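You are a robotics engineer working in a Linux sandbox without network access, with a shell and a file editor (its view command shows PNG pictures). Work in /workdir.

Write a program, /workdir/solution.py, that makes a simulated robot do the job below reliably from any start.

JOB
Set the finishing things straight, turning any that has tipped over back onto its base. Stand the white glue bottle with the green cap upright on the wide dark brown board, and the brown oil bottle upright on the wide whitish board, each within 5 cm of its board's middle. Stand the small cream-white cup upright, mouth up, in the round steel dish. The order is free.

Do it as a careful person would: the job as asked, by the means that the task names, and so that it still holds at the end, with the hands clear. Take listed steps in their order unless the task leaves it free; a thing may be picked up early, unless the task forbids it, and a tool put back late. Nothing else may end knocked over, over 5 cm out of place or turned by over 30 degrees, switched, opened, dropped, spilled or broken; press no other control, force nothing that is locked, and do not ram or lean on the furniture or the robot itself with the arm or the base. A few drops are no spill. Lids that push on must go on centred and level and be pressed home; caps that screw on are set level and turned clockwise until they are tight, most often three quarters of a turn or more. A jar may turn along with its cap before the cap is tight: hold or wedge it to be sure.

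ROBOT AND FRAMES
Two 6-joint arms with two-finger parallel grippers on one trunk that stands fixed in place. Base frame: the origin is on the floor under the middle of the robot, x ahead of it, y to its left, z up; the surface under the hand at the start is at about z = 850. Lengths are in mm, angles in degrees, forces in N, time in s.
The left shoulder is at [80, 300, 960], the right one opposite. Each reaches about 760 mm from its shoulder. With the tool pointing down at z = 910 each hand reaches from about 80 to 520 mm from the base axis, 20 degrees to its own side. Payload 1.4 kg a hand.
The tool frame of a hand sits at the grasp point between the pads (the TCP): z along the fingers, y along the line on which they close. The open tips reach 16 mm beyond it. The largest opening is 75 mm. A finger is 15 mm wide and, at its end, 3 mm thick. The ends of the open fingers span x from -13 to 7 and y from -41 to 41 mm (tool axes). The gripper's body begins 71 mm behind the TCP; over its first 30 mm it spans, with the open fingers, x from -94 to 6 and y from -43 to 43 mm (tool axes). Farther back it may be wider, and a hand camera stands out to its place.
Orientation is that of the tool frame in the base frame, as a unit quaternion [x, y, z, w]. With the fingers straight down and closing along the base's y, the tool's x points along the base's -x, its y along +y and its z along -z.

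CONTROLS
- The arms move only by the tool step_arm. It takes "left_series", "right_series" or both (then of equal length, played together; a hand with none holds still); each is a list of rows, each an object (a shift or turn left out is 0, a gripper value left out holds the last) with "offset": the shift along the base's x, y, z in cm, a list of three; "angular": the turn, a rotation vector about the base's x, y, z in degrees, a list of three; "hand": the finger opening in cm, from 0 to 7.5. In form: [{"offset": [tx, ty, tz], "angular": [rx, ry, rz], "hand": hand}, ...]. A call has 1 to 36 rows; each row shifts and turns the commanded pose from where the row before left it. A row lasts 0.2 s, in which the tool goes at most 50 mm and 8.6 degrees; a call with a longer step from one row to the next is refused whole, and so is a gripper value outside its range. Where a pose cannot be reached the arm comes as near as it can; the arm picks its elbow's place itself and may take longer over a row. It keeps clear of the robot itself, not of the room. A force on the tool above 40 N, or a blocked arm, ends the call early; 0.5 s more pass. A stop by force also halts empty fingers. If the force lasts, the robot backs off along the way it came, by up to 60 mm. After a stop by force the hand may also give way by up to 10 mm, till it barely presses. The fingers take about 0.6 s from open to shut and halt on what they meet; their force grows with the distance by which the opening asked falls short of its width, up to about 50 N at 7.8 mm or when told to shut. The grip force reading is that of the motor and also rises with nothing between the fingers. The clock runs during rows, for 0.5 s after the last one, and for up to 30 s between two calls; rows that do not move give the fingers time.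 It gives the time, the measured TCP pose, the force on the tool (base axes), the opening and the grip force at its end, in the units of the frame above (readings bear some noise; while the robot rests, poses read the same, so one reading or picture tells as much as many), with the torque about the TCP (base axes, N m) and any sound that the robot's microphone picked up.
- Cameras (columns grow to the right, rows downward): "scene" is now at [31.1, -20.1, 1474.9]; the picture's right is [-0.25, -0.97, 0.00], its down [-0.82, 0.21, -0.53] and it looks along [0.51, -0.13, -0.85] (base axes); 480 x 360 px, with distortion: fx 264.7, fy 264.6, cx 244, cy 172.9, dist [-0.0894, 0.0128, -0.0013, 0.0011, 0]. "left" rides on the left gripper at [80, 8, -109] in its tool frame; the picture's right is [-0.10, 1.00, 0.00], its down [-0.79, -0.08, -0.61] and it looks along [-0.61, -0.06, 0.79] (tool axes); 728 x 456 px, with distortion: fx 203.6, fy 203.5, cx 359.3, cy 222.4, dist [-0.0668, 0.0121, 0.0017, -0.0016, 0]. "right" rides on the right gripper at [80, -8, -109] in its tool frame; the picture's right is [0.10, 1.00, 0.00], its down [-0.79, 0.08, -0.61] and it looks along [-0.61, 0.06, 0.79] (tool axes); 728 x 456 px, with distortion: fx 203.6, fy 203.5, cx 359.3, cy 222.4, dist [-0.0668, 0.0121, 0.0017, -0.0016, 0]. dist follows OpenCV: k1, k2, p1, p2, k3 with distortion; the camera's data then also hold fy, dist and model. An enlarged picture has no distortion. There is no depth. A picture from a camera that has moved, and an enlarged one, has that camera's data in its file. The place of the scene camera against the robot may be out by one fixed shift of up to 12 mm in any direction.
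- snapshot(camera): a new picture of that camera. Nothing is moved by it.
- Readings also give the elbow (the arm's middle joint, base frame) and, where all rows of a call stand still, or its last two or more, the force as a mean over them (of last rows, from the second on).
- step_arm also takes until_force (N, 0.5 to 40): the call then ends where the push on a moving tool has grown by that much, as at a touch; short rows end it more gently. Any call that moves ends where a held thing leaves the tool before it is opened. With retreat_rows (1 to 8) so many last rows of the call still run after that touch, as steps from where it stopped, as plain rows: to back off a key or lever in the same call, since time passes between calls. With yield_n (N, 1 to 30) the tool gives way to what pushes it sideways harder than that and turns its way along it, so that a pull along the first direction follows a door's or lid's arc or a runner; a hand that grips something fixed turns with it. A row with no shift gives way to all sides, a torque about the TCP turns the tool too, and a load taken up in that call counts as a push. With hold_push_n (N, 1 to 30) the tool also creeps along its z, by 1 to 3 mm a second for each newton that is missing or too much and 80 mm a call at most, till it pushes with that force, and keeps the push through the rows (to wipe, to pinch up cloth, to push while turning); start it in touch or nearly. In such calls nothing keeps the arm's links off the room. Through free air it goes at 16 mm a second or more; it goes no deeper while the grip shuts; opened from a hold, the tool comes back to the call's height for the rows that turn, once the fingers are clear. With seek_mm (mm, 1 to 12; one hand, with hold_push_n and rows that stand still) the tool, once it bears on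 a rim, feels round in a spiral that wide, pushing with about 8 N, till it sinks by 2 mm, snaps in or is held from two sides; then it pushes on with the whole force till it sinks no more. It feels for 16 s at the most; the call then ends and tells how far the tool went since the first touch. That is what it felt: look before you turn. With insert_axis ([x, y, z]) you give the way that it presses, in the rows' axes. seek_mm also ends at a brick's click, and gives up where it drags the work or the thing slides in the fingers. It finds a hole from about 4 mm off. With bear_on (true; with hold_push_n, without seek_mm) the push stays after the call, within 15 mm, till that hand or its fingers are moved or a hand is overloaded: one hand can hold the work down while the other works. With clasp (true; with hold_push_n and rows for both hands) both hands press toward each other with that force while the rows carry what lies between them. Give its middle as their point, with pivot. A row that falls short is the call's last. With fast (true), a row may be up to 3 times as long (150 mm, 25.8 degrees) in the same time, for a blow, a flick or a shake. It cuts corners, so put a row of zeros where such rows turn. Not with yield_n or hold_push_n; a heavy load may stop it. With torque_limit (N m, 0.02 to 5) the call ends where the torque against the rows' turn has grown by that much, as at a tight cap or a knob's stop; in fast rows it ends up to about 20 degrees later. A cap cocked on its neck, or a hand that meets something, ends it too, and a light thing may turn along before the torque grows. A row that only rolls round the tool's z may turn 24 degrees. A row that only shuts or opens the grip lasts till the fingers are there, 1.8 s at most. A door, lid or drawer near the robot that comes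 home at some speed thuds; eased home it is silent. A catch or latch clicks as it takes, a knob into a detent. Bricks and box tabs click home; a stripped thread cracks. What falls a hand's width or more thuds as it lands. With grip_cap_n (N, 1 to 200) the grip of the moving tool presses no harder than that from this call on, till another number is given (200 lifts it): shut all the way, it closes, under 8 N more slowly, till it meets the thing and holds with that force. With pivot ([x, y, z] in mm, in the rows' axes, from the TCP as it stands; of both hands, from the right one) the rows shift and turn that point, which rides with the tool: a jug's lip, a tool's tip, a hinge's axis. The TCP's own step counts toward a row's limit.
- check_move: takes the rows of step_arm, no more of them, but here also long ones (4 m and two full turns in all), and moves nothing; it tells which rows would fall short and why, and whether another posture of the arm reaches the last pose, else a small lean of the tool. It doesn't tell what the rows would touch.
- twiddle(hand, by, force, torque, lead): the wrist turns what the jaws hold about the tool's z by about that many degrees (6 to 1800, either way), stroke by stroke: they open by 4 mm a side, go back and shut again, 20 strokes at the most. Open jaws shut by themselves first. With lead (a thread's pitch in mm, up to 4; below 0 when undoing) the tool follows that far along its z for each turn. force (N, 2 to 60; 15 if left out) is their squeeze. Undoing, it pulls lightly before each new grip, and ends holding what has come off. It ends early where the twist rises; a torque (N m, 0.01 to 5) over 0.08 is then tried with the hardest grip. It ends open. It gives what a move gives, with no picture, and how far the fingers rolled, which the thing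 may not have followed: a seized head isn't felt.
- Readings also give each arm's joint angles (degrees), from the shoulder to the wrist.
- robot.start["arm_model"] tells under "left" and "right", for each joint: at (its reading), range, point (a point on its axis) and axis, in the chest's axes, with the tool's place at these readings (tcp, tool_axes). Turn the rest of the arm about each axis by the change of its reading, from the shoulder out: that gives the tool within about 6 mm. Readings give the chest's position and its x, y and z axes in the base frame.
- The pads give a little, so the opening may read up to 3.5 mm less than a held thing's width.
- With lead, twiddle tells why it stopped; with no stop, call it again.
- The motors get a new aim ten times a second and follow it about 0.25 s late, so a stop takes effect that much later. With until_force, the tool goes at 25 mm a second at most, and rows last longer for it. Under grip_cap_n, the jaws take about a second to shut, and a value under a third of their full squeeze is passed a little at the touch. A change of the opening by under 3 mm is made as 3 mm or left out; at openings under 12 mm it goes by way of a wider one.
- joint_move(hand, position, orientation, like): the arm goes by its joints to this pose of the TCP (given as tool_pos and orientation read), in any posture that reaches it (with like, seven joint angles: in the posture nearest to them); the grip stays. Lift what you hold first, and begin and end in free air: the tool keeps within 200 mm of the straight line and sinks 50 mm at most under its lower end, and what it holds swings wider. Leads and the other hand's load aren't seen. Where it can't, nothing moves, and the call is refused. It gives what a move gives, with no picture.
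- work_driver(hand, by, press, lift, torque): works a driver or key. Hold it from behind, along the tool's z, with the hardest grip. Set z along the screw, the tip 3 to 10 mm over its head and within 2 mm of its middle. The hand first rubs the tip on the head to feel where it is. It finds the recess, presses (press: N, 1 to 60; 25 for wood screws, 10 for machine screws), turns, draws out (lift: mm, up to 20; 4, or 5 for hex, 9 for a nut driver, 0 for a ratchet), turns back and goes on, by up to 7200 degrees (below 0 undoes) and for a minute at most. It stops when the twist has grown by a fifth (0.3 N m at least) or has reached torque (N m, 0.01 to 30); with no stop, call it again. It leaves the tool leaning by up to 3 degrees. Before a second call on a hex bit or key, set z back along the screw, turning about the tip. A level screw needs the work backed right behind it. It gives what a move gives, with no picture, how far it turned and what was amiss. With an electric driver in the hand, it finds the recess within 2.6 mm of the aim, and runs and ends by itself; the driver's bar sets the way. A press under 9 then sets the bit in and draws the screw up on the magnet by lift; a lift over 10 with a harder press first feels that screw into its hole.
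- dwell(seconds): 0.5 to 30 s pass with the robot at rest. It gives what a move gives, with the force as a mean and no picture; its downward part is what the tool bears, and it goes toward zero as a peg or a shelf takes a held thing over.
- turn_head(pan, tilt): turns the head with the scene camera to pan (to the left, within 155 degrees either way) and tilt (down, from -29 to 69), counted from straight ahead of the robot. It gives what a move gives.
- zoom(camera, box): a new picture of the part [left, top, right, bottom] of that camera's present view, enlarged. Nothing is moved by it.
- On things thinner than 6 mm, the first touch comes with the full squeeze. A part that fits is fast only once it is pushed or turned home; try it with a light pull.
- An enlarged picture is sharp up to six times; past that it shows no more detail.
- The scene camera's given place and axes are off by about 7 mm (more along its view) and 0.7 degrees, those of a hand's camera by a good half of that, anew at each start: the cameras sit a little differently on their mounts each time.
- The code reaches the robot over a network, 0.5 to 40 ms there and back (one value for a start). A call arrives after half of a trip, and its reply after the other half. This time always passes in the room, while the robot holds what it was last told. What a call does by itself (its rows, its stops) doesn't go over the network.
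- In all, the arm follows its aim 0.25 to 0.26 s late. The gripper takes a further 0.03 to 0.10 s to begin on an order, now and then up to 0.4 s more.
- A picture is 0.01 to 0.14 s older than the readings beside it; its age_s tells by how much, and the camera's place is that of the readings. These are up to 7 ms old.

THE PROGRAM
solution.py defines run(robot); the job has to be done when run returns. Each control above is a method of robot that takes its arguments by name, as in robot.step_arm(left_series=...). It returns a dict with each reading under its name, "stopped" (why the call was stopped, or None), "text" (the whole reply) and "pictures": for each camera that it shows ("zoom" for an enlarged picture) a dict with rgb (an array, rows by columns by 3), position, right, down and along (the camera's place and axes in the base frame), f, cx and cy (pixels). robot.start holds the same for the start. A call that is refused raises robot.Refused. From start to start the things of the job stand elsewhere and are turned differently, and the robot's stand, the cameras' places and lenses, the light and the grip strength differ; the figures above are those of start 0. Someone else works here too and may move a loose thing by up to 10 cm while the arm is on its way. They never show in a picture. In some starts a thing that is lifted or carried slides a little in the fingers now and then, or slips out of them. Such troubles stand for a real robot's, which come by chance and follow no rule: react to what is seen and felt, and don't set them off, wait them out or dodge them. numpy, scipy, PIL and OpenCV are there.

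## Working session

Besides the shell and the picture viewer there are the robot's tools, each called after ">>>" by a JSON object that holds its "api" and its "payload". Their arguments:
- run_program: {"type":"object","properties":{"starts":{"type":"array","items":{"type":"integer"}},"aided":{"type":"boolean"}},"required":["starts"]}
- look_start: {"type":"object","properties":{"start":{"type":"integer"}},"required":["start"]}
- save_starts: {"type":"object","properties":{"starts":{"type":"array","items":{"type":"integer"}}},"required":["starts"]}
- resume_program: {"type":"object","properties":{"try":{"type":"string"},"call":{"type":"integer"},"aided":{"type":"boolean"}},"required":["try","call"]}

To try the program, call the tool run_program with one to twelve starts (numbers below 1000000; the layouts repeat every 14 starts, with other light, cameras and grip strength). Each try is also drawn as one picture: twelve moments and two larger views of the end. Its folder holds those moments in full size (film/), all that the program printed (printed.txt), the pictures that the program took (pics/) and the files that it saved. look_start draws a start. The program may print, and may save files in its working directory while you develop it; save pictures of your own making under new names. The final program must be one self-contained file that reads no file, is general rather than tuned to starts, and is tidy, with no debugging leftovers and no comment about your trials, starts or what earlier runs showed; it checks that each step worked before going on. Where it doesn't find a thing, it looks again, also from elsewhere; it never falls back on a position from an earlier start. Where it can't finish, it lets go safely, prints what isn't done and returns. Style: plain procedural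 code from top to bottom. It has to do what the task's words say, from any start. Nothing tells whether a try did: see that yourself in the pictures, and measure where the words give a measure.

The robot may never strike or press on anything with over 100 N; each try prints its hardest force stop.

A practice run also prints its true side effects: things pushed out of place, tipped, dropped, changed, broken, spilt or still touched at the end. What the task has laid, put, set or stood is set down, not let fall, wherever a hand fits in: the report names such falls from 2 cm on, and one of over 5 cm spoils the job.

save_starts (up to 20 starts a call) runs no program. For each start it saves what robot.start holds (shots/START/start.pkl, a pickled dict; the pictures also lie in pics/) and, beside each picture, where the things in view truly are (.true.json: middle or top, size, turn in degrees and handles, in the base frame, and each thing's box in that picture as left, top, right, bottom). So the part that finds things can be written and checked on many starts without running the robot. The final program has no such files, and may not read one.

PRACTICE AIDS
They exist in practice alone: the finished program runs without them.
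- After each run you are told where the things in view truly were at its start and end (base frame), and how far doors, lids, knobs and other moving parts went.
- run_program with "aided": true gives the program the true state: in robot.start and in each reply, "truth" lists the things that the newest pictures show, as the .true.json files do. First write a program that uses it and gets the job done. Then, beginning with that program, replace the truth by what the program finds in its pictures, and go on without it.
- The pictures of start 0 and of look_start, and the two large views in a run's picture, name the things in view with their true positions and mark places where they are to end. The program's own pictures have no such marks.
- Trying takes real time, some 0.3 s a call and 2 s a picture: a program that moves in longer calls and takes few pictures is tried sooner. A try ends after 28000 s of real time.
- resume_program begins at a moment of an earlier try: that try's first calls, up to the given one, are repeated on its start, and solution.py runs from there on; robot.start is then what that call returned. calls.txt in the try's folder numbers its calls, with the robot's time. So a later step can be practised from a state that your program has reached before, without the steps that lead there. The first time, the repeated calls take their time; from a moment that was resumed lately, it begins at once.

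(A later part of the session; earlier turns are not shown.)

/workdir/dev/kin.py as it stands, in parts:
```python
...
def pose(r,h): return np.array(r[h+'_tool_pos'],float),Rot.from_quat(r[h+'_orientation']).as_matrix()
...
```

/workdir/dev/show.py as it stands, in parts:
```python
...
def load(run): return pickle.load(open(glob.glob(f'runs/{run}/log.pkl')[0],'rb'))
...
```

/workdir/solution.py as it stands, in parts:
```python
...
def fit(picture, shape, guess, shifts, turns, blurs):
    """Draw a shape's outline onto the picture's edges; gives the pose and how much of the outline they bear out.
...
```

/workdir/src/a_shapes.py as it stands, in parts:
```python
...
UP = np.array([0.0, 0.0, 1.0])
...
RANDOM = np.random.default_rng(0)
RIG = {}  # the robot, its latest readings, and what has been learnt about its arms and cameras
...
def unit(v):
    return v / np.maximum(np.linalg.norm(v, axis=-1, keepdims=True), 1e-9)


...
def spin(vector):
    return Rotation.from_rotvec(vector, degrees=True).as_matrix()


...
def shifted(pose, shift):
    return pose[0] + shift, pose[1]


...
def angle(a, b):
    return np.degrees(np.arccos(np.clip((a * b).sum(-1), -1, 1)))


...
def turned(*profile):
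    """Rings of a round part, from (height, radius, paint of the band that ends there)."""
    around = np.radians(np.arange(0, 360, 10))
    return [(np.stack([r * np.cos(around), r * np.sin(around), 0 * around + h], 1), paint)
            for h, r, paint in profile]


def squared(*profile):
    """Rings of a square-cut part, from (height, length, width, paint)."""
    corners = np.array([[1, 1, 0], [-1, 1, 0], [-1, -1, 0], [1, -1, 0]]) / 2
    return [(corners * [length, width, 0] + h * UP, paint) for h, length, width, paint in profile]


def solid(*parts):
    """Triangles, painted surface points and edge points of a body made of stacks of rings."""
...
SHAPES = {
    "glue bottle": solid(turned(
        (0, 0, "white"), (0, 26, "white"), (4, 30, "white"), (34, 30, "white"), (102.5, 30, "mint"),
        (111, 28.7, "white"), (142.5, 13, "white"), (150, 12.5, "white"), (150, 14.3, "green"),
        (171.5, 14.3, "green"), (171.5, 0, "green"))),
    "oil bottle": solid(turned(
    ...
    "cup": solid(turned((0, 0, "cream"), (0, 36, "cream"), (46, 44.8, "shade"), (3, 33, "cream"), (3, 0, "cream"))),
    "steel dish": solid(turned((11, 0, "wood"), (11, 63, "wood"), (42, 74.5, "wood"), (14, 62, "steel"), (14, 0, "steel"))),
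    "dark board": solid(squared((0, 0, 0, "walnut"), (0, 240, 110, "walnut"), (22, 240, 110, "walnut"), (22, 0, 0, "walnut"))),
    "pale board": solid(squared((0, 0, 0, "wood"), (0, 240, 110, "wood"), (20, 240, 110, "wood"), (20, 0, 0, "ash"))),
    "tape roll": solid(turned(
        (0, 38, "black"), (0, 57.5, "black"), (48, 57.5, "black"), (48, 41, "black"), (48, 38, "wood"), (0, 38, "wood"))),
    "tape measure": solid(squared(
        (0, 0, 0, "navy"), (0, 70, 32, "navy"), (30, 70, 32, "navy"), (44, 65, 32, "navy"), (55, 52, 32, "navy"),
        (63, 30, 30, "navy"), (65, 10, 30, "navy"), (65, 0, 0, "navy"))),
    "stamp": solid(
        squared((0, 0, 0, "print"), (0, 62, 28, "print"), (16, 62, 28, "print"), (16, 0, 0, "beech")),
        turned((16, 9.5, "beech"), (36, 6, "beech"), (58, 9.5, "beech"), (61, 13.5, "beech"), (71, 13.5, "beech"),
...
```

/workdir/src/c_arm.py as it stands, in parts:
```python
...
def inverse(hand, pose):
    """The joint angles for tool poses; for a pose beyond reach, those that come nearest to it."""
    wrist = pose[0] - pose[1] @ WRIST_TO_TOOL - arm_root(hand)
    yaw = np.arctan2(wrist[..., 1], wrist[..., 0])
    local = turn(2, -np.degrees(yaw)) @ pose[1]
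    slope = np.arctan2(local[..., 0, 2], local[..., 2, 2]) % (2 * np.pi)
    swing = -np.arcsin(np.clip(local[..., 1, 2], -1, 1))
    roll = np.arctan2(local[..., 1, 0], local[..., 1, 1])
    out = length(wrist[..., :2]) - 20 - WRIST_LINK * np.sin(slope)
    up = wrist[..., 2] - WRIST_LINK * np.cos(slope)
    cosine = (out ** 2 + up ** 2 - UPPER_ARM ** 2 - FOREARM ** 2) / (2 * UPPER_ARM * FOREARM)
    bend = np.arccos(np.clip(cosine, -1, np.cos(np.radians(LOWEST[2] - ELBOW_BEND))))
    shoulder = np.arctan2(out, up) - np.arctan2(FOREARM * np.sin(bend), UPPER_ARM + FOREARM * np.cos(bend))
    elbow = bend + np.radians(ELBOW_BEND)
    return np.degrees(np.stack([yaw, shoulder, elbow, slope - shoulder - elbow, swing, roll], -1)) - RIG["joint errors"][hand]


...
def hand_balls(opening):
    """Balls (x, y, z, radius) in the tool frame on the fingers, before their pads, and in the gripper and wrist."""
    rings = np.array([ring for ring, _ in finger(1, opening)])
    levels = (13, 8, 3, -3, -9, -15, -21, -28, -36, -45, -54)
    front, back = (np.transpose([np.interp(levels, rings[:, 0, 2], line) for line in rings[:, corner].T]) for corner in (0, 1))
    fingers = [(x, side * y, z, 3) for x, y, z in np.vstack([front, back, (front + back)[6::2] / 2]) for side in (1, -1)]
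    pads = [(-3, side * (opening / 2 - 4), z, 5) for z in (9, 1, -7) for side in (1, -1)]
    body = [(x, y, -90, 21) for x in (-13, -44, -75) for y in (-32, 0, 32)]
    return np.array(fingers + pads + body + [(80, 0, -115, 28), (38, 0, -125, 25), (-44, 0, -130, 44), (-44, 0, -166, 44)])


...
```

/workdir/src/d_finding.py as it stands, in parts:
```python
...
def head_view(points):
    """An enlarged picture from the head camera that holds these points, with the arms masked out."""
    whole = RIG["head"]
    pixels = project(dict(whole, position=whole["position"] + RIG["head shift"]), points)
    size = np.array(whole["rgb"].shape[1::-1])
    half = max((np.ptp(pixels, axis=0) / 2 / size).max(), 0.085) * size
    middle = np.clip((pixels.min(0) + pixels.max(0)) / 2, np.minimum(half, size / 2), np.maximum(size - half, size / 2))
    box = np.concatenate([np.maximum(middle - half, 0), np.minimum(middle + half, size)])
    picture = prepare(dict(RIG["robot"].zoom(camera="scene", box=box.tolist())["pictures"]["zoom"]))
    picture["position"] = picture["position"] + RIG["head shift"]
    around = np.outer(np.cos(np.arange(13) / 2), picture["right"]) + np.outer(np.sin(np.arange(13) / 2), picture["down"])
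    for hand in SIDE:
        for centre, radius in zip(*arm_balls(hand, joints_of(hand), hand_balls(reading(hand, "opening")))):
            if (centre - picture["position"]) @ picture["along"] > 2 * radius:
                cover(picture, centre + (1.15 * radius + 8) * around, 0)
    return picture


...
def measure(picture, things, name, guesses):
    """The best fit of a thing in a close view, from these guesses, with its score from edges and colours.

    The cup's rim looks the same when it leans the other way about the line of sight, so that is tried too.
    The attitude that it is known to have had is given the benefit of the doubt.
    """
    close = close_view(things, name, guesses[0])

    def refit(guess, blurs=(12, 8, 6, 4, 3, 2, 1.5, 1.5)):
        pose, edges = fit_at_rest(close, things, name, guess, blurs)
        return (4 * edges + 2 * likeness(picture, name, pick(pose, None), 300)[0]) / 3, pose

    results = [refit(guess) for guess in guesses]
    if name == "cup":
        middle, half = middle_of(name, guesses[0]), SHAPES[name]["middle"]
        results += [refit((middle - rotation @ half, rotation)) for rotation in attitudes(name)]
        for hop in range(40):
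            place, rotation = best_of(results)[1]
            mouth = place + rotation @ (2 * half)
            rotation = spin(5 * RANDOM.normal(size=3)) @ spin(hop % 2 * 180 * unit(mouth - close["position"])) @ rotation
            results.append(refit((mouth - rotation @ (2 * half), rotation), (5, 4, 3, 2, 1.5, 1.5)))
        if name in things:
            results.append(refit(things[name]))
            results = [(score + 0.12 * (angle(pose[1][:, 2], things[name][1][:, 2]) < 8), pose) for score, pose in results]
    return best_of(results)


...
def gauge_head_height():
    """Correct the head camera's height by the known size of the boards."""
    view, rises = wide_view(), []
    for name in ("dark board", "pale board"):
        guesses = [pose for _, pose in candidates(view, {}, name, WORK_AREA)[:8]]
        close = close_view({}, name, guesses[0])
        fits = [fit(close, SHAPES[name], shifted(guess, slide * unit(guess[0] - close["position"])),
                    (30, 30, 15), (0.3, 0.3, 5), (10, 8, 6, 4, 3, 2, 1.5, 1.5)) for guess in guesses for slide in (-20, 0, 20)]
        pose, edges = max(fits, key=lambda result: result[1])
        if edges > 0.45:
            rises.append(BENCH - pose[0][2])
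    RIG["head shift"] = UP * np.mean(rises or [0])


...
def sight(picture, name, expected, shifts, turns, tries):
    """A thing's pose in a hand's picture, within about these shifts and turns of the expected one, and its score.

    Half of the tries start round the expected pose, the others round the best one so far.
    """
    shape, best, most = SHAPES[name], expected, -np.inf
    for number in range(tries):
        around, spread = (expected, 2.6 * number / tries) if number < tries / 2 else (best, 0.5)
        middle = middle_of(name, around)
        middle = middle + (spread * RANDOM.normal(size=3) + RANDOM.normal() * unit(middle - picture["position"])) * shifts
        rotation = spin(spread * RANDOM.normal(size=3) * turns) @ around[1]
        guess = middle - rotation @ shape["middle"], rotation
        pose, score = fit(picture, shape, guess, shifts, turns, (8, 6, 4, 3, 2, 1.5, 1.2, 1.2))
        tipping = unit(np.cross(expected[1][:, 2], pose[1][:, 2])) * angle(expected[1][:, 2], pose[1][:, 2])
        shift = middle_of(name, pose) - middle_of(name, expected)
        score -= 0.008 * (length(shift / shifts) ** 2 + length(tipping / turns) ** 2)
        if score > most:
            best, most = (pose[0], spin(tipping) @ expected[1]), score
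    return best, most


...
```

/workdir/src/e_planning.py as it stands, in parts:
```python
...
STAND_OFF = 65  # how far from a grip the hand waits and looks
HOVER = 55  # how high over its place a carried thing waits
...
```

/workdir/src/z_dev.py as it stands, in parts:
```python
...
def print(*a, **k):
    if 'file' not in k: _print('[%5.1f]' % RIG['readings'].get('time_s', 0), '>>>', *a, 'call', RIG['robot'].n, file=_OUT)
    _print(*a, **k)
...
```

```bash
cd /workdir; cat src/e_planning* src/f_job*
```

```text
# ---------------------------------------------------------------- planning

STAND_OFF = 65  # how far from a grip the hand waits and looks
HOVER = 55  # how high over its place a carried thing waits
SAG = 12 * UP  # how much lower than it is read the hand may be
OPENINGS = {"oil bottle": 75, "glue bottle": 75, "cup": 28}
WIDTHS = {"oil bottle": 64, "glue bottle": 60, "cup": 10}  # the most that the fingers span when shut on each
SPINS = turn(2, np.arange(0, 360, 7.5))


def bottle_grips(heights):
    """Grips across a bottle at these heights, each with its cost, as (cost, tool pose in the bottle's frame)."""
    return [(cost + abs(lean - 15) / 30 + roll / 90, (np.array([5.0, 0, height]), turn(1, 90 + lean) @ turn(2, roll)))
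            for height, cost in heights.items() for lean in (-10, 0, 6, 12, 18, 24) for roll in (0, 180)]


def cup_grips():
    """Pinches of the cup's wall, leaning along the rim, as (cost, tool pose in the cup's frame)."""
    return [(abs(lean - 15) ** 2 / 1200,
             (np.array([0.0, 40.5 * side, 34]), turn(0, -11 * side) @ turn(1, 180 - lean)))
            for lean in range(-45, 61, 15) for side in (1, -1)]


GRIPS = {  # a bottle is taken by its cap only where its body is hemmed in
    "oil bottle": bottle_grips({100: 0, 88: 0.6, 110: 0.5, 60: 2, 181: 9}),
    "glue bottle": bottle_grips({86: 0, 96: 0.5, 72: 0.7, 56: 1.5, 32: 2.7, 160: 7}),
    "cup": cup_grips()}


def opening_for(name, grip):
    """How wide the fingers open round a thing; less at a bottle's cap."""
    return 48 if grip[0][2] > 150 else OPENINGS[name]


def obstacles(things, without=None):
    points = [carry(pose, np.vstack([SHAPES[name]["skin"], SHAPES[name]["edges"][0]]))
              for name, pose in things.items() if name != without]
    return cKDTree(np.concatenate(points + [np.zeros((1, 3))]))


def clearance(room, centres, radii):
    """How far each ball is from the bench and the things on it, up to about 40 mm."""
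    distances = np.empty(centres.shape[:-1])
    for size in (radii <= 15, radii > 15):
        distances[..., size] = room.query(centres[..., size, :], eps=0.1, distance_upper_bound=radii[size].max(initial=0) + 40)[0]
    return np.minimum(np.minimum(distances, centres[..., 2] - BENCH) - radii, 40)


def load_balls(name, held):
    """Balls in the tool frame that cover a thing held in this pose."""
    skin = SHAPES[name]["skin"]
    points = carry(held, skin[np.unique(np.round(skin / 25), axis=0, return_index=True)[1]])
    return np.column_stack([points, np.full(len(points), 4)])


def way_out(name, thing, tool):
    """The direction in which the open fingers leave a thing: out of the cup's mouth, or straight back."""
    return thing[1][..., 2] if name == "cup" else -tool[1][..., 2]


def grip_costs(hand, name, grips, pose, room):
    """For grips of one opening, each spun about the thing's axis in each way: the cost, and the thing's pose so spun."""
    shape = (len(grips), len(SPINS))
    spun = np.broadcast_to(pose[0], shape + (3,)), np.broadcast_to(pose[1] @ SPINS, shape + (3, 3))
    tools = compose(spun, tuple(np.array(part)[:, None] for part in zip(*grips)))
    outward = way_out(name, spun, tools)
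    stages = [tools, shifted(tools, STAND_OFF / 2 * outward), shifted(tools, STAND_OFF * outward), shifted(tools, HOVER * UP)]
    joints = np.stack([inverse(hand, stage) for stage in stages], 2)
    reached = slack(joints[:, :, :3]).min(-1) > 1
    strain = 1.5 * (np.maximum(1 - np.minimum(slack(joints), joints[..., 2] - 32) / 14, 0) ** 2).sum(-1)
    gaps = clearance(room, *arm_balls(hand, joints[reached][:, :3], hand_balls(opening_for(name, grips[0])))).min(1)
    tightest = gaps.min(-1)
    crowding = 0.6 * (np.maximum(1 - gaps / 25, 0) ** 2).sum(-1) + 16 * np.maximum(1 - tightest / 8, 0) ** 2
    costs = np.full(shape, np.inf)
    costs[reached] = np.where(tightest > 0.5, crowding + strain[reached], np.inf)
    return costs + (joints[:, :, 0, 4] / 70) ** 2 + (joints[:, :, 0, 5] / 150) ** 2, spun


def goal_places(things, name):
    """Upright poses on a thing's board or in its dish, as (cost, pose)."""
    support = things[JOBS[name]]
    top = SUPPORTS[JOBS[name]][2] + BENCH
    offsets = [(0, 0)] if name == "cup" else [(x, y) for x in (-28, -14, 0, 14, 28) for y in (-20, -10, 0, 10, 20)]
    return [((x / 22) ** 2 + (y / 14) ** 2, (np.append((support[0] + support[1] @ [x, y, 0])[:2], top), np.eye(3)))
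            for x, y in offsets]


def spare_places(things, name, origin):
    """Poses on bare bench, near the origin, where a thing can be set down to be gripped anew, as (cost, pose)."""
    others = obstacles(things, name)
    spots = lattice(RIG["front edge"] + np.arange(65, 250, 25), range(-420, 421, 25))
    spots = spots[np.argsort(length(spots - origin))]
    rotations = [np.eye(3)] + ([] if name == "cup" else list(turn(2, [-50, 0, 50]) @ turn(1, 90)))
    places = []
    for rotation in rotations:
        poses = rested({}, name, spots, rotation)
        points = carry(poses, SHAPES[name]["skin"][:80])
        gaps = np.minimum(others.query(points)[0], points[..., 0] - RIG["front edge"] + 10).min(1)
        places += [(length(poses[0][i] - origin) / 150 + max(60 - gaps[i], 0) / 15, pick(poses, i))
                   for i in np.flatnonzero(gaps > 25)[:40:3]]
    return places


def least_costs(name, places, room):
    """The least cost of having a thing at each place, by hand and by grip."""
    kinds = [[grip for _, grip in kind] for _, kind in groupby(GRIPS[name], lambda entry: opening_for(name, entry[1]))]
    return np.array([[cost + np.concatenate([grip_costs(hand, name, grips, pose, room)[0].min(1) for grips in kinds])
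                      for hand in SIDE] for cost, pose in places])


def plan_transfer(things, name):
    """The hand, the tool pose for the grip, and a spare place if the goal needs a second grip."""
    room = obstacles(things, name)
    own = np.array([cost for cost, _ in GRIPS[name]])
    at_start = least_costs(name, [(0, things[name])], room)[0] + own
    at_goal = least_costs(name, goal_places(things, name), room).min(0)
    totals, spare = at_start + at_goal, None
    if totals.min() > 12:
        places = spare_places(things, name, middle_of(name, things[name]))
        at_spare = least_costs(name, places, room).reshape((-1,) + at_start.shape)
        detours = 3 + at_start + at_spare + (at_spare + at_goal + own).min((1, 2), keepdims=True)
        if detours.min(initial=np.inf) < totals.min():
            best = detours.min((1, 2)).argmin()
            totals, spare = detours[best], places[best]
    if np.isinf(totals.min()):
        raise RuntimeError(f"no grip on the {name} leads to its place")
    side, style = np.unravel_index(totals.argmin(), totals.shape)
    hand, grip = list(SIDE)[side], GRIPS[name][style][1]
    costs, spun = grip_costs(hand, name, [grip], things[name], room)
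    return hand, grip, pick(spun, (0, costs.argmin())), spare


def plan_placing(hand, name, held, places, room):
    """The tool pose that sets a thing, held so, on the best of these places; None if none is in reach."""
    options, now = [], tool_pose(hand)
    for cost, pose in places:
        costs, spun = grip_costs(hand, name, [invert(held)], pose, room)
        tools = compose(pick(spun, 0), invert(held))
        changes = length(tools[0] + HOVER * UP - now[0]) + 2 * length(twist(now[1], tools[1]))
        costs = cost + costs[0] + np.minimum(changes / 40, 1)
        options.append((costs.min(), pick(tools, costs.argmin())))
    cost, tool = min(options, key=lambda option: option[0], default=(np.inf, None))
    return tool if np.isfinite(cost) else None


def plan_path(hand, target, room, load=np.empty((0, 4))):
    """A short, smooth path of joint angles to the target that keeps clear, and its least clearance."""
    start, end = joints_of(hand), np.clip(inverse(hand, target), LOWEST, HIGHEST)
    balls = np.vstack([load, hand_balls(reading(hand, "opening"))])

    def paths(bends, count):
        shares = np.linspace(0, 1, count)[:, None]
        return start + shares * (end - start) + np.sin(np.pi * shares * [1, 2, 3]) @ bends

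    def costs(bends):
        joints = paths(bends, 22)
        centres, radii = arm_balls(hand, joints, balls)
        strides = (length(np.diff(centres, axis=1)) ** 2).mean(-1).sum(-1)
        crowding = (np.maximum(32 - clearance(room, centres - SAG, radii).min(-1), 0) ** 2).sum(-1)
        return strides / 20 + crowding + 50 * (np.maximum(3 - slack(joints), 0) ** 2).sum(-1)

    best = mean = np.zeros((3, 6))
    spread = np.outer([14, 7, 4], np.ones(6)) * min(1, np.abs(end - start).max() / 30)
    for _ in range(16):
        bends = np.concatenate([[best, mean], mean + spread * RANDOM.normal(size=(58, 3, 6))])
        elite = bends[np.argsort(costs(bends))[:10]]
        best, mean, spread = elite[0], elite.mean(0), 0.4 * spread + 0.6 * elite.std(0)
    path = paths(best, 150)
    gaps = clearance(room, *arm_balls(hand, path, balls)).min(-1)
    return path, gaps.min() - min(gaps[0], gaps[-1], 12)


# ---------------------------------------------------------------- the job

def attempt(step, *arguments):
    """Run a step, and tell whether it worked."""
    try:
        step(*arguments)
    except RuntimeError as trouble:
        print(f"Trouble: {trouble}")
        return False
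    return True


def travel(hand, target, room, load=np.empty((0, 4))):
    """Go to the target by a clear way; with a load, in legs, since the arm sags differently along the way."""
    for _ in range(3):
        path, margin = plan_path(hand, target, room, load)
        if margin > -4:
            for leg in np.array_split(path, 3 if len(load) and np.ptp(path, axis=0).max() > 15 else 1):
                follow(hand, leg)
            return
    raise RuntimeError(f"no clear way for the {hand} hand")


def parking_pose(hand):
    return np.array([240.0, -500.0 * SIDE[hand], 1010.0]), turn(2, -48 * SIDE[hand]) @ turn(1, 160)


def park(hand, things):
    """Take the clearest way to the side of the bench."""
    room = obstacles(things)
    for _ in range(3):
        plans = [plan_path(hand, parking_pose(hand), room)]
        while plans[-1][1] < -4 and len(plans) < 3:
            plans.append(plan_path(hand, parking_pose(hand), room))
        if attempt(follow, hand, max(plans, key=lambda plan: plan[1])[0]):
            break
    attempt(relax, hand)


def clear_view(hand):
    """Raise a hand from where it starts, and swing it out of the head camera's way."""
    glide(hand, shifted(tool_pose(hand), 100 * UP), 18)
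    follow(hand, np.linspace(joints_of(hand), inverse(hand, parking_pose(hand)), 100))
    set_fingers(hand, 75)


def gauge_arm(hand, things):
    """Learn how far the hand truly lies from where the motors say, by looking at the bench from above."""
    results = []
    for y, heading in ((220, 30), (220, 60), (300, 0)):
        lookout = np.array([330.0, -y * SIDE[hand], 1120.0]), turn(2, heading * SIDE[hand]) @ turn(1, 125)
        travel(hand, lookout, obstacles(things))
        results.append((*sight_bench(hand, things), joints_of(hand)))
        if results[-1][1] > 0.44:
            break
    tool, score, joints = max(results, key=lambda result: result[1])
    if score > 0.3:
        wrist = (turn(2, joints[0]) @ turn(1, joints[1] + joints[2])).T @ tool[1]
        RIG["joint errors"][hand][3:] = Rotation.from_matrix(wrist).as_euler("YXZ", degrees=True) - joints[3:]
        RIG["root errors"][hand] += tool[0] - forward(hand, joints)[0][0]


def take(hand, things, name, grip, pose):
    """Close in on a thing by the hand camera and grip it; gives its pose in the tool frame."""
    set_fingers(hand, opening_for(name, grip))
    tool = compose(pose, grip)
    travel(hand, shifted(tool, STAND_OFF * way_out(name, pose, tool)), obstacles(things))
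    planned = pose
    look_over(things, SEARCH_ORDER)
    if name not in things or length(middle_of(name, things[name]) - middle_of(name, planned)) > 15:
        raise RuntimeError(f"the {name} is no longer where it was")
    if np.isinf(grip_costs(hand, name, [grip], pose, obstacles(things, name))[0][0, 0]):
        raise RuntimeError(f"something is in the way of the grip on the {name}")
    first_turns = 12 if name == "cup" else 5
    for distance, shifts, turns, tries in ((STAND_OFF, 14, first_turns, 200), (32, 5, 3, 40), (0, 3, 2, 20)):
        seen, score = sight(hand_view(hand), name, compose(invert(tool_pose(hand)), pose), shifts, turns, tries)
        if score < 0.38:
            raise RuntimeError(f"the {hand} hand's camera doesn't see the {name}")
        pose = compose(tool_pose(hand), seen)
        if angle(pose[1][:, 2], planned[1][:, 2]) > 16:
            things[name] = pose
            raise RuntimeError(f"the {name} lies otherwise than it seemed")
        tool = compose(pose, grip)
        reach(hand, shifted(tool, distance * way_out(name, pose, tool)), 3, 3 if distance == 0 else 5)
    if length(tool[0] - tool_pose(hand)[0]) > 8:
        raise RuntimeError(f"the fingers have met something on their way to the {name}")
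    reach(hand, tool, 1.5, 3)
    held = compose(invert(tool_pose(hand)), pose)
    set_fingers(hand, 0)
    del things[name]
    if not gripping(hand):
        raise RuntimeError(f"the {hand} hand has shut on nothing")
    if reading(hand, "opening") > WIDTHS[name] + 0.5:
        raise RuntimeError(f"the {hand} hand has caught more than the {name}")
    return held


def check_hold(hand, name, held):
    """Measure how a thing sits in the fingers now."""
    if not gripping(hand):
        raise RuntimeError(f"the {name} has slipped out of the {hand} hand")
    seen, score = sight(hand_view(hand), name, held, (10, 2, 10), (3, 10, 3), 80)
    return seen if score > 0.3 else held


def lift(hand, name, held, room):
    """Take up a thing's weight, then raise it, edging away from what stands next to it."""
    tool = tool_pose(hand)
    reach(hand, shifted(tool, 8 * UP), 4, 8)
    balls = np.vstack([load_balls(name, held), hand_balls(reading(hand, "opening"))])
    shifts = np.array([[x, y, HOVER] for x in (0, -15, 15) for y in (0, -15, 15)], float)
    joints = inverse(hand, (tool[0] + shifts[:, None] * np.array([[0.5], [1]]), tool[1]))
    gaps = clearance(room, *arm_balls(hand, joints, balls)).min(-1).sum(-1)
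    merit = gaps - 0.2 * length(shifts[:, :2]) + 5 * np.minimum(slack(joints).min(-1) - 2, 0)
    reach(hand, shifted(tool, shifts[merit.argmax()]), 6, 3)


def sight_dish(hand, things, held):
    """Measure the dish past the held cup, so that the arm's own error drops out."""
    picture, tool = hand_view(hand), tool_pose(hand)
    cover(picture, carry(held, SHAPES["cup"]["edges"][0]), 0)
    seen, score = sight(picture, "steel dish", compose(invert(tool), things["steel dish"]), 14, 4, 120)
    if score > 0.35:
        things["steel dish"] = np.append(compose(tool, seen)[0][:2], BENCH), np.eye(3)


def bring(hand, things, name, held, spare):
    """Carry a thing to above its place, looking again at the hold and the place on arrival.

    Gives the hold and the tool pose that sets the thing down.
    """
    origin = middle_of(name, compose(tool_pose(hand), held))
    for _ in range(6):
        room = obstacles(things)
        places = [spare] if spare else goal_places(things, name) if JOBS[name] in things else []
        target = plan_placing(hand, name, held, places, room)
        if target is None:
            target = plan_placing(hand, name, held, spare_places(things, name, origin), room)
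            if target is None:
                raise RuntimeError(f"the {name} can't be set down as it is held")
            spare = 0, compose(target, held)
        above, now = shifted(target, HOVER * UP), tool_pose(hand)
        if length(above[0] - now[0]) < 15 and length(twist(above[1], now[1])) < 6:
            return held, target
        travel(hand, above, room, load_balls(name, held))
        reach(hand, above, 4, 3)
        held = check_hold(hand, name, held)
        things[name] = compose(tool_pose(hand), held)
        look_over(things, [other for other in SEARCH_ORDER if other != name])
        del things[name]
        if name == "cup" and JOBS[name] in things and not spare:
            sight_dish(hand, things, held)
    raise RuntimeError(f"the {name} doesn't stay over its place")


def lower(hand, target):
    """Go down over the target in small steps until the held thing rests, so that the hand no longer follows."""
    lags = [0.0]
    while tool_pose(hand)[0][2] > target[0][2] - 45 and len(lags) < 50:
        height = tool_pose(hand)[0][2]
        step = 7 if height > target[0][2] + 25 else 4
        glide(hand, (np.append(target[0][:2], height - step), target[1]))
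        sunk = height - tool_pose(hand)[0][2]
        lags.append(lags[-1] + step - sunk)
        if sunk < 2 and lags[-1] - min(lags[-8:]) > 13 + np.clip(height - target[0][2] - 10, 0, 12):
            height = tool_pose(hand)[0][2]
            relax(hand)
            if height - tool_pose(hand)[0][2] < 4:
                return
    raise RuntimeError("nothing was felt under the held thing")


def let_go(hand, things, name, held):
    """Open the fingers, centre them round the thing and draw them away."""
    set_fingers(hand, opening_for(name, invert(held)))
    seen, score = sight(hand_view(hand), name, held, 4, 4, 40)
    seen, tool = seen if score > 0.3 else held, tool_pose(hand)
    things[name] = compose(tool, seen)
    if name != "cup":
        at_fingers = seen[0] - seen[1][:, 2] * (seen[0] @ seen[1][:, 2])
        tool = shifted(tool, tool[1][:, 1] * np.clip(at_fingers[1], -6, 6))
        reach(hand, tool, 2, 3)
    for share in (0.3, 0.6, 1):
        glide(hand, shifted(tool, share * STAND_OFF * way_out(name, things[name], tool)))


def give_up(hand, things, name):
    """Set down what the hand still holds, and back away."""
    if gripping(hand):
        place, rotation = tool_pose(hand)
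        attempt(lower, hand, (np.append(place[:2], min(place[2], BENCH + 70)), rotation))
    if reading(hand, "opening") < OPENINGS[name] - 5:
        set_fingers(hand, OPENINGS[name])
    relax(hand)
    tool = tool_pose(hand)
    glide(hand, shifted(tool, -50 * tool[1][:, 2]))
    look_over(things, SEARCH_ORDER)


def move(hand, things, name, grip, pose, spare):
    """Take a thing and set it down; after a mere stop of the arm, the thing is lifted and brought again."""
    held = take(hand, things, name, grip, pose)
    for last_try in (False, False, True):
        try:
            lift(hand, name, held, obstacles(things))
            held, target = bring(hand, things, name, check_hold(hand, name, held), spare)
            lower(hand, target)
            break
        except RuntimeError as trouble:
            if last_try or not gripping(hand) or "left the tool" in str(trouble):
                raise
            print(f"Trouble: {trouble}")
    let_go(hand, things, name, held)


def transfer(things, name):
    """Move a thing to its place, or to a spare place from which it can be gripped better."""
    hand, grip, pose, spare = plan_transfer(things, name)
    if not attempt(move, hand, things, name, grip, pose, spare):
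        attempt(give_up, hand, things, name)
    park(hand, things)


def stands_right(things, name):
    if name not in things or JOBS[name] not in things:
        return False
    offset = length((things[name][0] - things[JOBS[name]][0])[:2])
    return tilt_of(things[name]) < 8 and offset < (28 if name == "cup" else 43)


def run(robot):
    RIG.update({"robot": robot, "readings": robot.start, "head shift": np.zeros(3), "mounts": {}})
    RIG["root errors"] = {hand: np.zeros(3) for hand in SIDE}
    RIG["joint errors"] = {hand: np.zeros(6) for hand in SIDE}
    RIG["homes"] = {hand: joints_of(hand) for hand in SIDE}
    RIG["aims"] = dict(RIG["homes"])
    for hand in SIDE:
        attempt(clear_view, hand)
        gauge_hand_camera(hand)
    aim_head(0, 50)
    gauge_head_height()
    RIG["front edge"] = find_front_edge()
    things = {}
    survey(things)
    if not things:
        print("Not done: nothing was found on the bench.")
        return
    for hand in SIDE:
        attempt(gauge_arm, hand, things)
        park(hand, things)

    tries = dict.fromkeys(JOBS, 0)
    while True:
        open_jobs = [name for name in JOBS if not stands_right(things, name)]
        doable = [name for name in open_jobs if name in things and JOBS[name] in things and tries[name] < 9]
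        if not doable:
            break
        name = min(doable, key=lambda name: tries[name] // 3)
        tries[name] += 1
        if not attempt(transfer, things, name):
            del things[name]
        survey(things)

    for name in open_jobs:
        print(f"Not done: the {name} does not stand on the {JOBS[name]}.")
    if not open_jobs:
        print("Both bottles and the cup stand upright on their places.")
```

```bash
cd /workdir; cat src/z_dev.py; ls runs | tail -30
```

```text
# ================================================================ DEV HARNESS
import pickle as _pk, time as _tm, sys as _sys, traceback as _tb
np.set_printoptions(suppress=True, linewidth=220, precision=1)
_LOG = []
_TR = {}
_TN = {'glue bottle': 'glue bottle', 'oil bottle': 'oil bottle', 'oil dish': 'cup', 'steel parts dish': 'steel dish', 'duct tape': 'tape roll',
       'walnut board': 'dark board', 'ash board': 'pale board', 'tape measure': 'tape measure', 'rubber stamp': 'stamp'}
_OUT = open('dev.txt', 'w')
def _p(*a):
    print('[%5.1f]' % RIG['readings'].get('time_s', 0), *a, file=_OUT); _OUT.flush()
def _truth(n):
    t = _TR.get(n)
    return (np.array(t['centre']), t['tilt']) if t else None
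class _Proxy:
    def __init__(self, r):
        self._r = r; self.start = r.start; self.Refused = r.Refused; self.n = 0
    def __getattr__(self, k):
        f = getattr(self._r, k)
        def call(**kw):
            r = f(**kw); self.n += 1
            for t in r.get('truth') or []:
                if t['name'] in _TN and 'centre' in t:
                    n = _TN[t['name']]
                    if n in _TR and length(np.subtract(t['centre'], _TR[n]['centre'])) > 3: _p('      ~~ truth', n, _TR[n]['centre'], '->', t['centre'], 'tilt', t.get('tilt'), 'call', self.n)
                    _TR[n] = t
            if k == 'step_arm' and (r['stopped'] or 'reach' in r['text'] or 'sound' in r['text'].lower() or 'heard' in r['text'].lower()):
                _p('  !! call', self.n, r['stopped'], '|', ' '.join(l for l in r['text'].split('\n') if not l.startswith(('left_', 'right_', 'chest', 'head', 'time')))[:300])
            return r
        return call
def _wrap(name, after, before=None):
    f = globals()[name]
    def g(*a, **k):
        t = _tm.process_time()
        b = before(*a, **k) if before else None
        r = f(*a, **k)
        after(r, _tm.process_time() - t, b, *a, **k)
        return r
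    globals()[name] = g
_last = {}
def _slim(c): return {k: v for k, v in c.items() if k not in ('tones', 'votes', 'clear')} | {'clear8': (c['clear'] > 0)}
_wrap('hand_view', lambda r, t, b, *a: _last.update(hand=r))
_wrap('head_view', lambda r, t, b, *a: _last.update(head=r))
_wrap('hand_view', lambda r, t, b, h: _last.update(side=h))
def _a_sight(res, t, b, c, name, expected, *a):
    hand = _last['side']; tool = tool_pose(hand); r, sc = res
    _LOG.append(('sight', dict(call=RIG['robot'].n, pic=_slim(c), name=name, expected=expected, seen=r, score=sc, tool=tool, args=a, hand=hand, opening=reading(hand, 'opening'), truth=_truth(name))))
    w = compose(tool, r); tr = _truth(name)
    _p('  sight #%d' % (len(_LOG) - 1), name, 'sc %.2f' % sc, 'd', middle_of(name, r) - middle_of(name, expected), 'rot', twist(expected[1], r[1]), 'world', middle_of(name, w), 'tilt %.1f' % tilt_of(w),
       ('err %s ttilt %s' % (middle_of(name, w) - tr[0], tr[1])) if tr else '', 'open %.1f' % reading(hand, 'opening'), 'g %.0f' % reading(hand, 'grasp_force'))
_wrap('sight', _a_sight)
def _a_cand(r, t, b, picture, things, name, spots):
    far = [x for x in r if length(middle_of(name, x[1]) - middle_of(name, r[0][1])) > 40]
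    _p('  search', name, '%.2f' % r[0][0], 'next %.2f' % (far[0][0] if far else -1), middle_of(name, r[0][1]), 'tilt %.0f' % tilt_of(r[0][1]), '%.1fs' % t)
_wrap('candidates', _a_cand)
def _a_measure(res, t, b, picture, things, name, guesses):
    tr = _truth(name); sc, r = res; col = likeness(picture, name, pick(r, None), 300)[0]
    _LOG.append(('measure', dict(call=RIG['robot'].n, pic=_slim(_last['head']), name=name, seen=r, score=sc, colour=col, guesses=guesses, things=dict(things), truth=tr)))
    _p('  measure #%d' % (len(_LOG) - 1), name, 'sc %.2f (%.2f+%.2f)' % (sc, (3 * sc - 2 * col) / 4, col), middle_of(name, r), 'tilt %.0f' % tilt_of(r), ('err %s ttilt %s' % (middle_of(name, r) - tr[0], tr[1])) if tr else '')
_wrap('measure', _a_measure)
def _a_weigh(r, t, b, picture): _last.update(wide=picture)
_wrap('weigh_paints', _a_weigh)
def _a_look(r, t, b, things, names):
    _LOG.append(('look', dict(call=RIG['robot'].n, pic=_slim(_last['wide']), before=b, things=dict(things), names=list(names), truth=dict(_TR))))
    _p('look #%d' % (len(_LOG) - 1), 'missing', [n for n in names if n not in things], '%.1fs' % t)
_wrap('look_over', _a_look, lambda things, names: dict(things))
_wrap('gauge_head_height', lambda r, t, b: _p('head shift', RIG['head shift']))
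_wrap('sight_bench', lambda r, t, b, hand, things: _p('  bench', hand, 'sc %.2f' % r[1], r[0][0] - tool_pose(hand)[0], twist(tool_pose(hand)[1], r[0][1])))
_wrap('gauge_arm', lambda r, t, b, hand, things: _p('arm', hand, RIG['joint errors'][hand][3:], RIG['root errors'][hand]))
_wrap('gauge_hand_camera', lambda r, t, b, h: _p('mount', h, RIG['mounts'][h]['position']))
_wrap('plan_transfer', lambda r, t, b, things, name: _p('PLAN', name, r[0], r[1][0], 'lean %.0f' % (angle(r[1][1][:, 2], UP) - 90), 'q', inverse(r[0], compose(r[2], r[1])).round(), 'spare' if r[3] else '', r[3][1][0] if r[3] else '', '%.1fs' % t, 'call', RIG['robot'].n))
_wrap('plan_placing', lambda r, t, b, hand, name, held, places, room: _p('  placing', None if r is None else (compose(r, held)[0], inverse(hand, r).round()), '%.1fs' % t))
_wrap('plan_path', lambda r, t, b, hand, target, *a: _p('  path to', target[0], 'margin %.0f' % r[1], 'top %.0f' % forward(hand, r[0])[0][0][:, 2].max(), '%.1fs' % t))
_wrap('reach', lambda r, t, b, hand, target, *a: _p('  reach', RIG['robot'].n - b, 'calls ->', tool_pose(hand)[0] - target[0], twist(target[1], tool_pose(hand)[1]), 'F', reading(hand, 'wrist_force'), 'lag', RIG['aims'][hand] - joints_of(hand)), lambda *a: RIG['robot'].n)
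def _a_follow(r, t, b, hand, path, *a):
    if np.ptp(path, axis=0).max() > 8 and not a: _p('    leg err', tool_pose(hand)[0] - forward(hand, path[-1])[0][0])
    _last.setdefault('steps', []).append('%.1f/%.0f' % (b - tool_pose(hand)[0][2], reading(hand, 'wrist_force')[2]))
_wrap('follow', _a_follow, lambda hand, *a: tool_pose(hand)[0][2])
_wrap('relax', lambda r, t, b, hand: _last.setdefault('steps', []).append('relax %s' % (tool_pose(hand)[0] - b)), lambda hand: tool_pose(hand)[0])
def _a_lower(r, t, b, hand, target, *a): _p('  lowered to', tool_pose(hand)[0] - target[0], twist(target[1], tool_pose(hand)[1]), ' '.join(_last.pop('steps', [])))
_wrap('lower', _a_lower, lambda *a: _last.pop('steps', None))
_wrap('set_fingers', lambda r, t, b, hand, o: _p('  fingers', o, reading(hand, 'opening'), 'g', reading(hand, 'grasp_force'), 'moved', tool_pose(hand)[0] - b), lambda hand, o: tool_pose(hand)[0])
def _a_clear(r, t, b, hand):
    if RIG['robot'].start['time_s'] > 1: RIG['homes'][hand] = np.array([0, 26.5, 93, 60, 0, 0.])
_wrap('clear_view', _a_clear)
_wrap('find_front_edge', lambda r, t, b: _p('front edge', r))
_print = print
def print(*a, **k):
    if 'file' not in k: _print('[%5.1f]' % RIG['readings'].get('time_s', 0), '>>>', *a, 'call', RIG['robot'].n, file=_OUT)
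    _print(*a, **k)
_run = run
def run(robot):
    t = _tm.process_time()
    try:
        _run(_Proxy(robot))
    except Exception:
        _print(_tb.format_exc(), file=_OUT); _print(_tb.format_exc()[-600:])
    _p('END cpu %.0f' % (_tm.process_time() - t), 'calls', RIG['robot'].n)
    _pk.dump(_LOG, open('log.pkl', 'wb')); _OUT.close()
008_start35
009_start36
009_start37
009_start38
009_start40
009_start44
009_start45
009_start48
009_start49
010_start50
010_start51
010_start52
010_start54
010_start56
010_start57
010_start58
010_start59
010_start60
010_start61
010_start62
010_start63
011_start61
012_start58
012_start60
012_start61
012_start64
012_start65
012_start66
012_start68
012_start70
```

```bash
cd /workdir; python - <<'E'
import json,glob
for s in sorted(int(p.split('/')[-1]) for p in glob.glob('shots/*') if p.split('/')[-1].isdigit()):
    seen={}
    for f in glob.glob(f'shots/{s}/**/*.true.json',recursive=True):
        d=json.load(open(f))
        L=d if isinstance(d,list) else d.get('things',d)
        for t in L:
            if isinstance(t,dict) and t.get('name') in('glue bottle','oil bottle','oil dish'): seen[t['name']]=(t.get('centre'),t.get('tilt'))
    print(s,seen)
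E
awk 'length>120{print FILENAME":"FNR": "length}' src/[a-f]*.py; python -m pyflakes --version 2>&1 | head -1
```

```text
0 {'glue bottle': ([347.0, -272.0, 880.0], 90), 'oil bottle': ([514.0, 105.0, 944.0], 0), 'oil dish': ([423.0, -23.0, 891.0], 46)}
1 {'glue bottle': ([403.0, -228.0, 880.0], 90), 'oil bottle': ([564.0, 155.0, 944.0], 0), 'oil dish': ([473.0, 27.0, 891.0], 46)}
2 {'glue bottle': ([491.0, -253.0, 879.0], 90), 'oil bottle': ([564.0, 155.0, 944.0], 0), 'oil dish': ([473.0, 27.0, 891.0], 46)}
3 {'glue bottle': ([491.0, -253.0, 879.0], 90), 'oil bottle': ([564.0, 155.0, 944.0], 0), 'oil dish': ([473.0, 27.0, 891.0], 46)}
4 {'glue bottle': ([441.0, -253.0, 879.0], 90), 'oil bottle': ([514.0, 155.0, 944.0], 0), 'oil dish': ([423.0, 27.0, 891.0], 46)}
5 {'glue bottle': ([346.0, -210.0, 880.0], 90), 'oil bottle': ([514.0, 155.0, 944.0], 0), 'oil dish': ([423.0, 27.0, 891.0], 46)}
6 {'glue bottle': ([541.0, -303.0, 879.0], 90), 'oil bottle': ([614.0, 105.0, 944.0], 0), 'oil dish': ([523.0, -23.0, 891.0], 46)}
7 {'glue bottle': ([491.0, -253.0, 879.0], 90), 'oil bottle': ([564.0, 155.0, 944.0], 0), 'oil dish': ([473.0, 27.0, 891.0], 46)}
8 {'glue bottle': ([491.0, -253.0, 879.0], 90), 'oil bottle': ([564.0, 155.0, 944.0], 0), 'oil dish': ([473.0, 27.0, 891.0], 46)}
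9 {'glue bottle': ([541.0, -303.0, 879.0], 90), 'oil bottle': ([614.0, 105.0, 944.0], 0), 'oil dish': ([523.0, -23.0, 891.0], 46)}
10 {'glue bottle': ([441.0, -303.0, 879.0], 90), 'oil bottle': ([514.0, 105.0, 944.0], 0), 'oil dish': ([423.0, -23.0, 891.0], 46)}
12 {'glue bottle': ([441.0, -303.0, 879.0], 90), 'oil bottle': ([514.0, 105.0, 944.0], 0), 'oil dish': ([423.0, -23.0, 891.0], 46)}
14 {'glue bottle': ([347.0, -272.0, 880.0], 90), 'oil bottle': ([514.0, 105.0, 944.0], 0), 'oil dish': ([423.0, -23.0, 891.0], 46)}
15 {'glue bottle': ([403.0, -228.0, 880.0], 90), 'oil bottle': ([564.0, 155.0, 944.0], 0), 'oil dish': ([473.0, 27.0, 891.0], 46)}
16 {'glue bottle': ([491.0, -253.0, 879.0], 90), 'oil bottle': ([564.0, 155.0, 944.0], 0), 'oil dish': ([473.0, 27.0, 891.0], 46)}
17 {'glue bottle': ([491.0, -253.0, 879.0], 90), 'oil bottle': ([564.0, 155.0, 944.0], 0), 'oil dish': ([473.0, 27.0, 891.0], 46)}
18 {'glue bottle': ([441.0, -253.0, 879.0], 90), 'oil bottle': ([514.0, 155.0, 944.0], 0), 'oil dish': ([423.0, 27.0, 891.0], 46)}
19 {'glue bottle': ([346.0, -210.0, 880.0], 90), 'oil bottle': ([514.0, 155.0, 944.0], 0), 'oil dish': ([423.0, 27.0, 891.0], 46)}
src/a_shapes.py:132: 124
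src/a_shapes.py:133: 127
src/a_shapes.py:136: 122
src/c_arm.py:41: 126
src/c_arm.py:53: 127
src/c_arm.py:54: 121
src/c_arm.py:57: 123
src/d_finding.py:59: 121
src/d_finding.py:131: 121
src/d_finding.py:135: 123
src/d_finding.py:201: 127
src/d_finding.py:248: 122
src/e_planning.py:47: 130
src/e_planning.py:64: 121
src/e_planning.py:69: 126
python3.13: No module named pyflakes
```

```bash
cd /workdir; cp -r src src_v4; python - <<'E'
import re
def rep(f,a,b):
    s=open('src/'+f).read(); assert s.count(a)==1,(f,a,s.count(a)); open('src/'+f,'w').write(s.replace(a,b))
rep('a_shapes.py','''    """Rings of a square-cut part, from (height, length, width, paint)."""
    corners = np.array([[1, 1, 0], [-1, 1, 0], [-1, -1, 0], [1, -1, 0]]) / 2
    return [(corners * [length, width, 0] + h * UP, paint) for h, length, width, paint in profile]''',
'''    """Rings of a square-cut part, from (height, size along x, size along y, paint)."""
    corners = np.array([[1, 1, 0], [-1, 1, 0], [-1, -1, 0], [1, -1, 0]]) / 2
    return [(corners * [x, y, 0] + h * UP, paint) for h, x, y, paint in profile]''')
rep('a_shapes.py','''    "steel dish": solid(turned((11, 0, "wood"), (11, 63, "wood"), (42, 74.5, "wood"), (14, 62, "steel"), (14, 0, "steel"))),
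    "dark board": solid(squared((0, 0, 0, "walnut"), (0, 240, 110, "walnut"), (22, 240, 110, "walnut"), (22, 0, 0, "walnut"))),
    "pale board": solid(squared((0, 0, 0, "wood"), (0, 240, 110, "wood"), (20, 240, 110, "wood"), (20, 0, 0, "ash"))),
    "tape roll": solid(turned(
        (0, 38, "black"), (0, 57.5, "black"), (48, 57.5, "black"), (48, 41, "black"), (48, 38, "wood"), (0, 38, "wood"))),
''','''    "steel dish": solid(turned(
        (11, 0, "wood"), (11, 63, "wood"), (42, 74.5, "wood"), (14, 62, "steel"), (14, 0, "steel"))),
    "dark board": solid(squared(
        (0, 0, 0, "walnut"), (0, 240, 110, "walnut"), (22, 240, 110, "walnut"), (22, 0, 0, "walnut"))),
    "pale board": solid(squared(
        (0, 0, 0, "wood"), (0, 240, 110, "wood"), (20, 240, 110, "wood"), (20, 0, 0, "ash"))),
    "tape roll": solid(turned(
        (0, 38, "black"), (0, 57.5, "black"), (48, 57.5, "black"), (48, 41, "black"), (48, 38, "wood"),
        (0, 38, "wood"))),
''')
rep('c_arm.py','''    return np.degrees(np.stack([yaw, shoulder, elbow, slope - shoulder - elbow, swing, roll], -1)) - RIG["joint errors"][hand]
''','''    joints = np.stack([yaw, shoulder, elbow, slope - shoulder - elbow, swing, roll], -1)
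    return np.degrees(joints) - RIG["joint errors"][hand]
''')
rep('c_arm.py','''    front, back = (np.transpose([np.interp(levels, rings[:, 0, 2], line) for line in rings[:, corner].T]) for corner in (0, 1))
    fingers = [(x, side * y, z, 3) for x, y, z in np.vstack([front, back, (front + back)[6::2] / 2]) for side in (1, -1)]
''','''    front, back = (np.transpose([np.interp(levels, rings[:, 0, 2], line) for line in rings[:, corner].T])
                   for corner in (0, 1))
    centres = np.vstack([front, back, (front + back)[6::2] / 2])
    fingers = [(x, side * y, z, 3) for x, y, z in centres for side in (1, -1)]
''')
rep('c_arm.py','''    return np.array(fingers + pads + body + [(80, 0, -115, 28), (38, 0, -125, 25), (-44, 0, -130, 44), (-44, 0, -166, 44)])
''','''    camera, wrist = [(80, 0, -115, 28), (38, 0, -125, 25)], [(-44, 0, -130, 44), (-44, 0, -166, 44)]
    return np.array(fingers + pads + body + camera + wrist)
''')
rep('d_finding.py','''    around = np.outer(np.cos(np.arange(13) / 2), picture["right"]) + np.outer(np.sin(np.arange(13) / 2), picture["down"])
''','''    angles = np.arange(13) / 2
    around = np.outer(np.cos(angles), picture["right"]) + np.outer(np.sin(angles), picture["down"])
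''')
rep('d_finding.py','''            rotation = spin(5 * RANDOM.normal(size=3)) @ spin(hop % 2 * 180 * unit(mouth - close["position"])) @ rotation
''','''            flip = spin(hop % 2 * 180 * unit(mouth - close["position"]))
            rotation = spin(5 * RANDOM.normal(size=3)) @ flip @ rotation
''')
rep('d_finding.py','''            results = [(score + 0.12 * (angle(pose[1][:, 2], things[name][1][:, 2]) < 8), pose) for score, pose in results]
''','''            known_axis = things[name][1][:, 2]
            results = [(score + 0.12 * (angle(pose[1][:, 2], known_axis) < 8), pose) for score, pose in results]
''')
rep('d_finding.py','''        fits = [fit(close, SHAPES[name], shifted(guess, slide * unit(guess[0] - close["position"])),
                    (30, 30, 15), (0.3, 0.3, 5), (10, 8, 6, 4, 3, 2, 1.5, 1.5)) for guess in guesses for slide in (-20, 0, 20)]
''','''        fits = [fit(close, SHAPES[name], shifted(guess, slide * unit(guess[0] - close["position"])),
                    (30, 30, 15), (0.3, 0.3, 5), (10, 8, 6, 4, 3, 2, 1.5, 1.5))
                for guess in guesses for slide in (-20, 0, 20)]
''')
rep('d_finding.py','''        middle = middle + (spread * RANDOM.normal(size=3) + RANDOM.normal() * unit(middle - picture["position"])) * shifts
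''','''        ray = unit(middle - picture["position"])
        middle = middle + (spread * RANDOM.normal(size=3) + RANDOM.normal() * ray) * shifts
''')
rep('e_planning.py','''        distances[..., size] = room.query(centres[..., size, :], eps=0.1, distance_upper_bound=radii[size].max(initial=0) + 40)[0]
''','''        bound = radii[size].max(initial=0) + 40
        distances[..., size] = room.query(centres[..., size, :], eps=0.1, distance_upper_bound=bound)[0]
''')
rep('e_planning.py','''    """For grips of one opening, each spun about the thing's axis in each way: the cost, and the thing's pose so spun."""
''','''    """For grips of one opening, each spun about the thing's axis in each way: the cost, and the pose so spun."""
''')
rep('e_planning.py','''    stages = [tools, shifted(tools, STAND_OFF / 2 * outward), shifted(tools, STAND_OFF * outward), shifted(tools, HOVER * UP)]
''','''    stages = [shifted(tools, shift) for shift in (0, STAND_OFF / 2 * outward, STAND_OFF * outward, HOVER * UP)]
''')
rep('f_job.py','''key=lambda name: tries[name] // 3)''','''key=lambda job: tries[job] // 3)''')
E
awk 'length>120{print FILENAME":"FNR": "length": "$0}' src/[a-f]*.py; dev/build.sh final; python - <<'E'
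import ast,collections
t=ast.parse(open('/workdir/solution.py').read())
names=collections.Counter(n.id for n in ast.walk(t) if isinstance(n,ast.Name) and isinstance(n.ctx,ast.Load))
for n in t.body:
    if isinstance(n,ast.FunctionDef):
        if not names[n.name]: print('unused fn',n.name)
        loc=collections.Counter(x.id for x in ast.walk(n) if isinstance(x,ast.Name) and isinstance(x.ctx,ast.Load))
        for a in n.args.args:
            if not loc[a.arg]: print('unused arg',n.name,a.arg)
        for x in ast.walk(n):
            if isinstance(x,ast.Name) and isinstance(x.ctx,ast.Store) and not loc[x.id] and x.id!='_': print('unused local',n.name,x.id)
    if isinstance(n,ast.Assign):
        for x in ast.walk(n.targets[0]):
            if isinstance(x,ast.Name) and not names[x.id]: print('unused const',x.id)
E
```

```text
1202 solution.py
unused fn run
```

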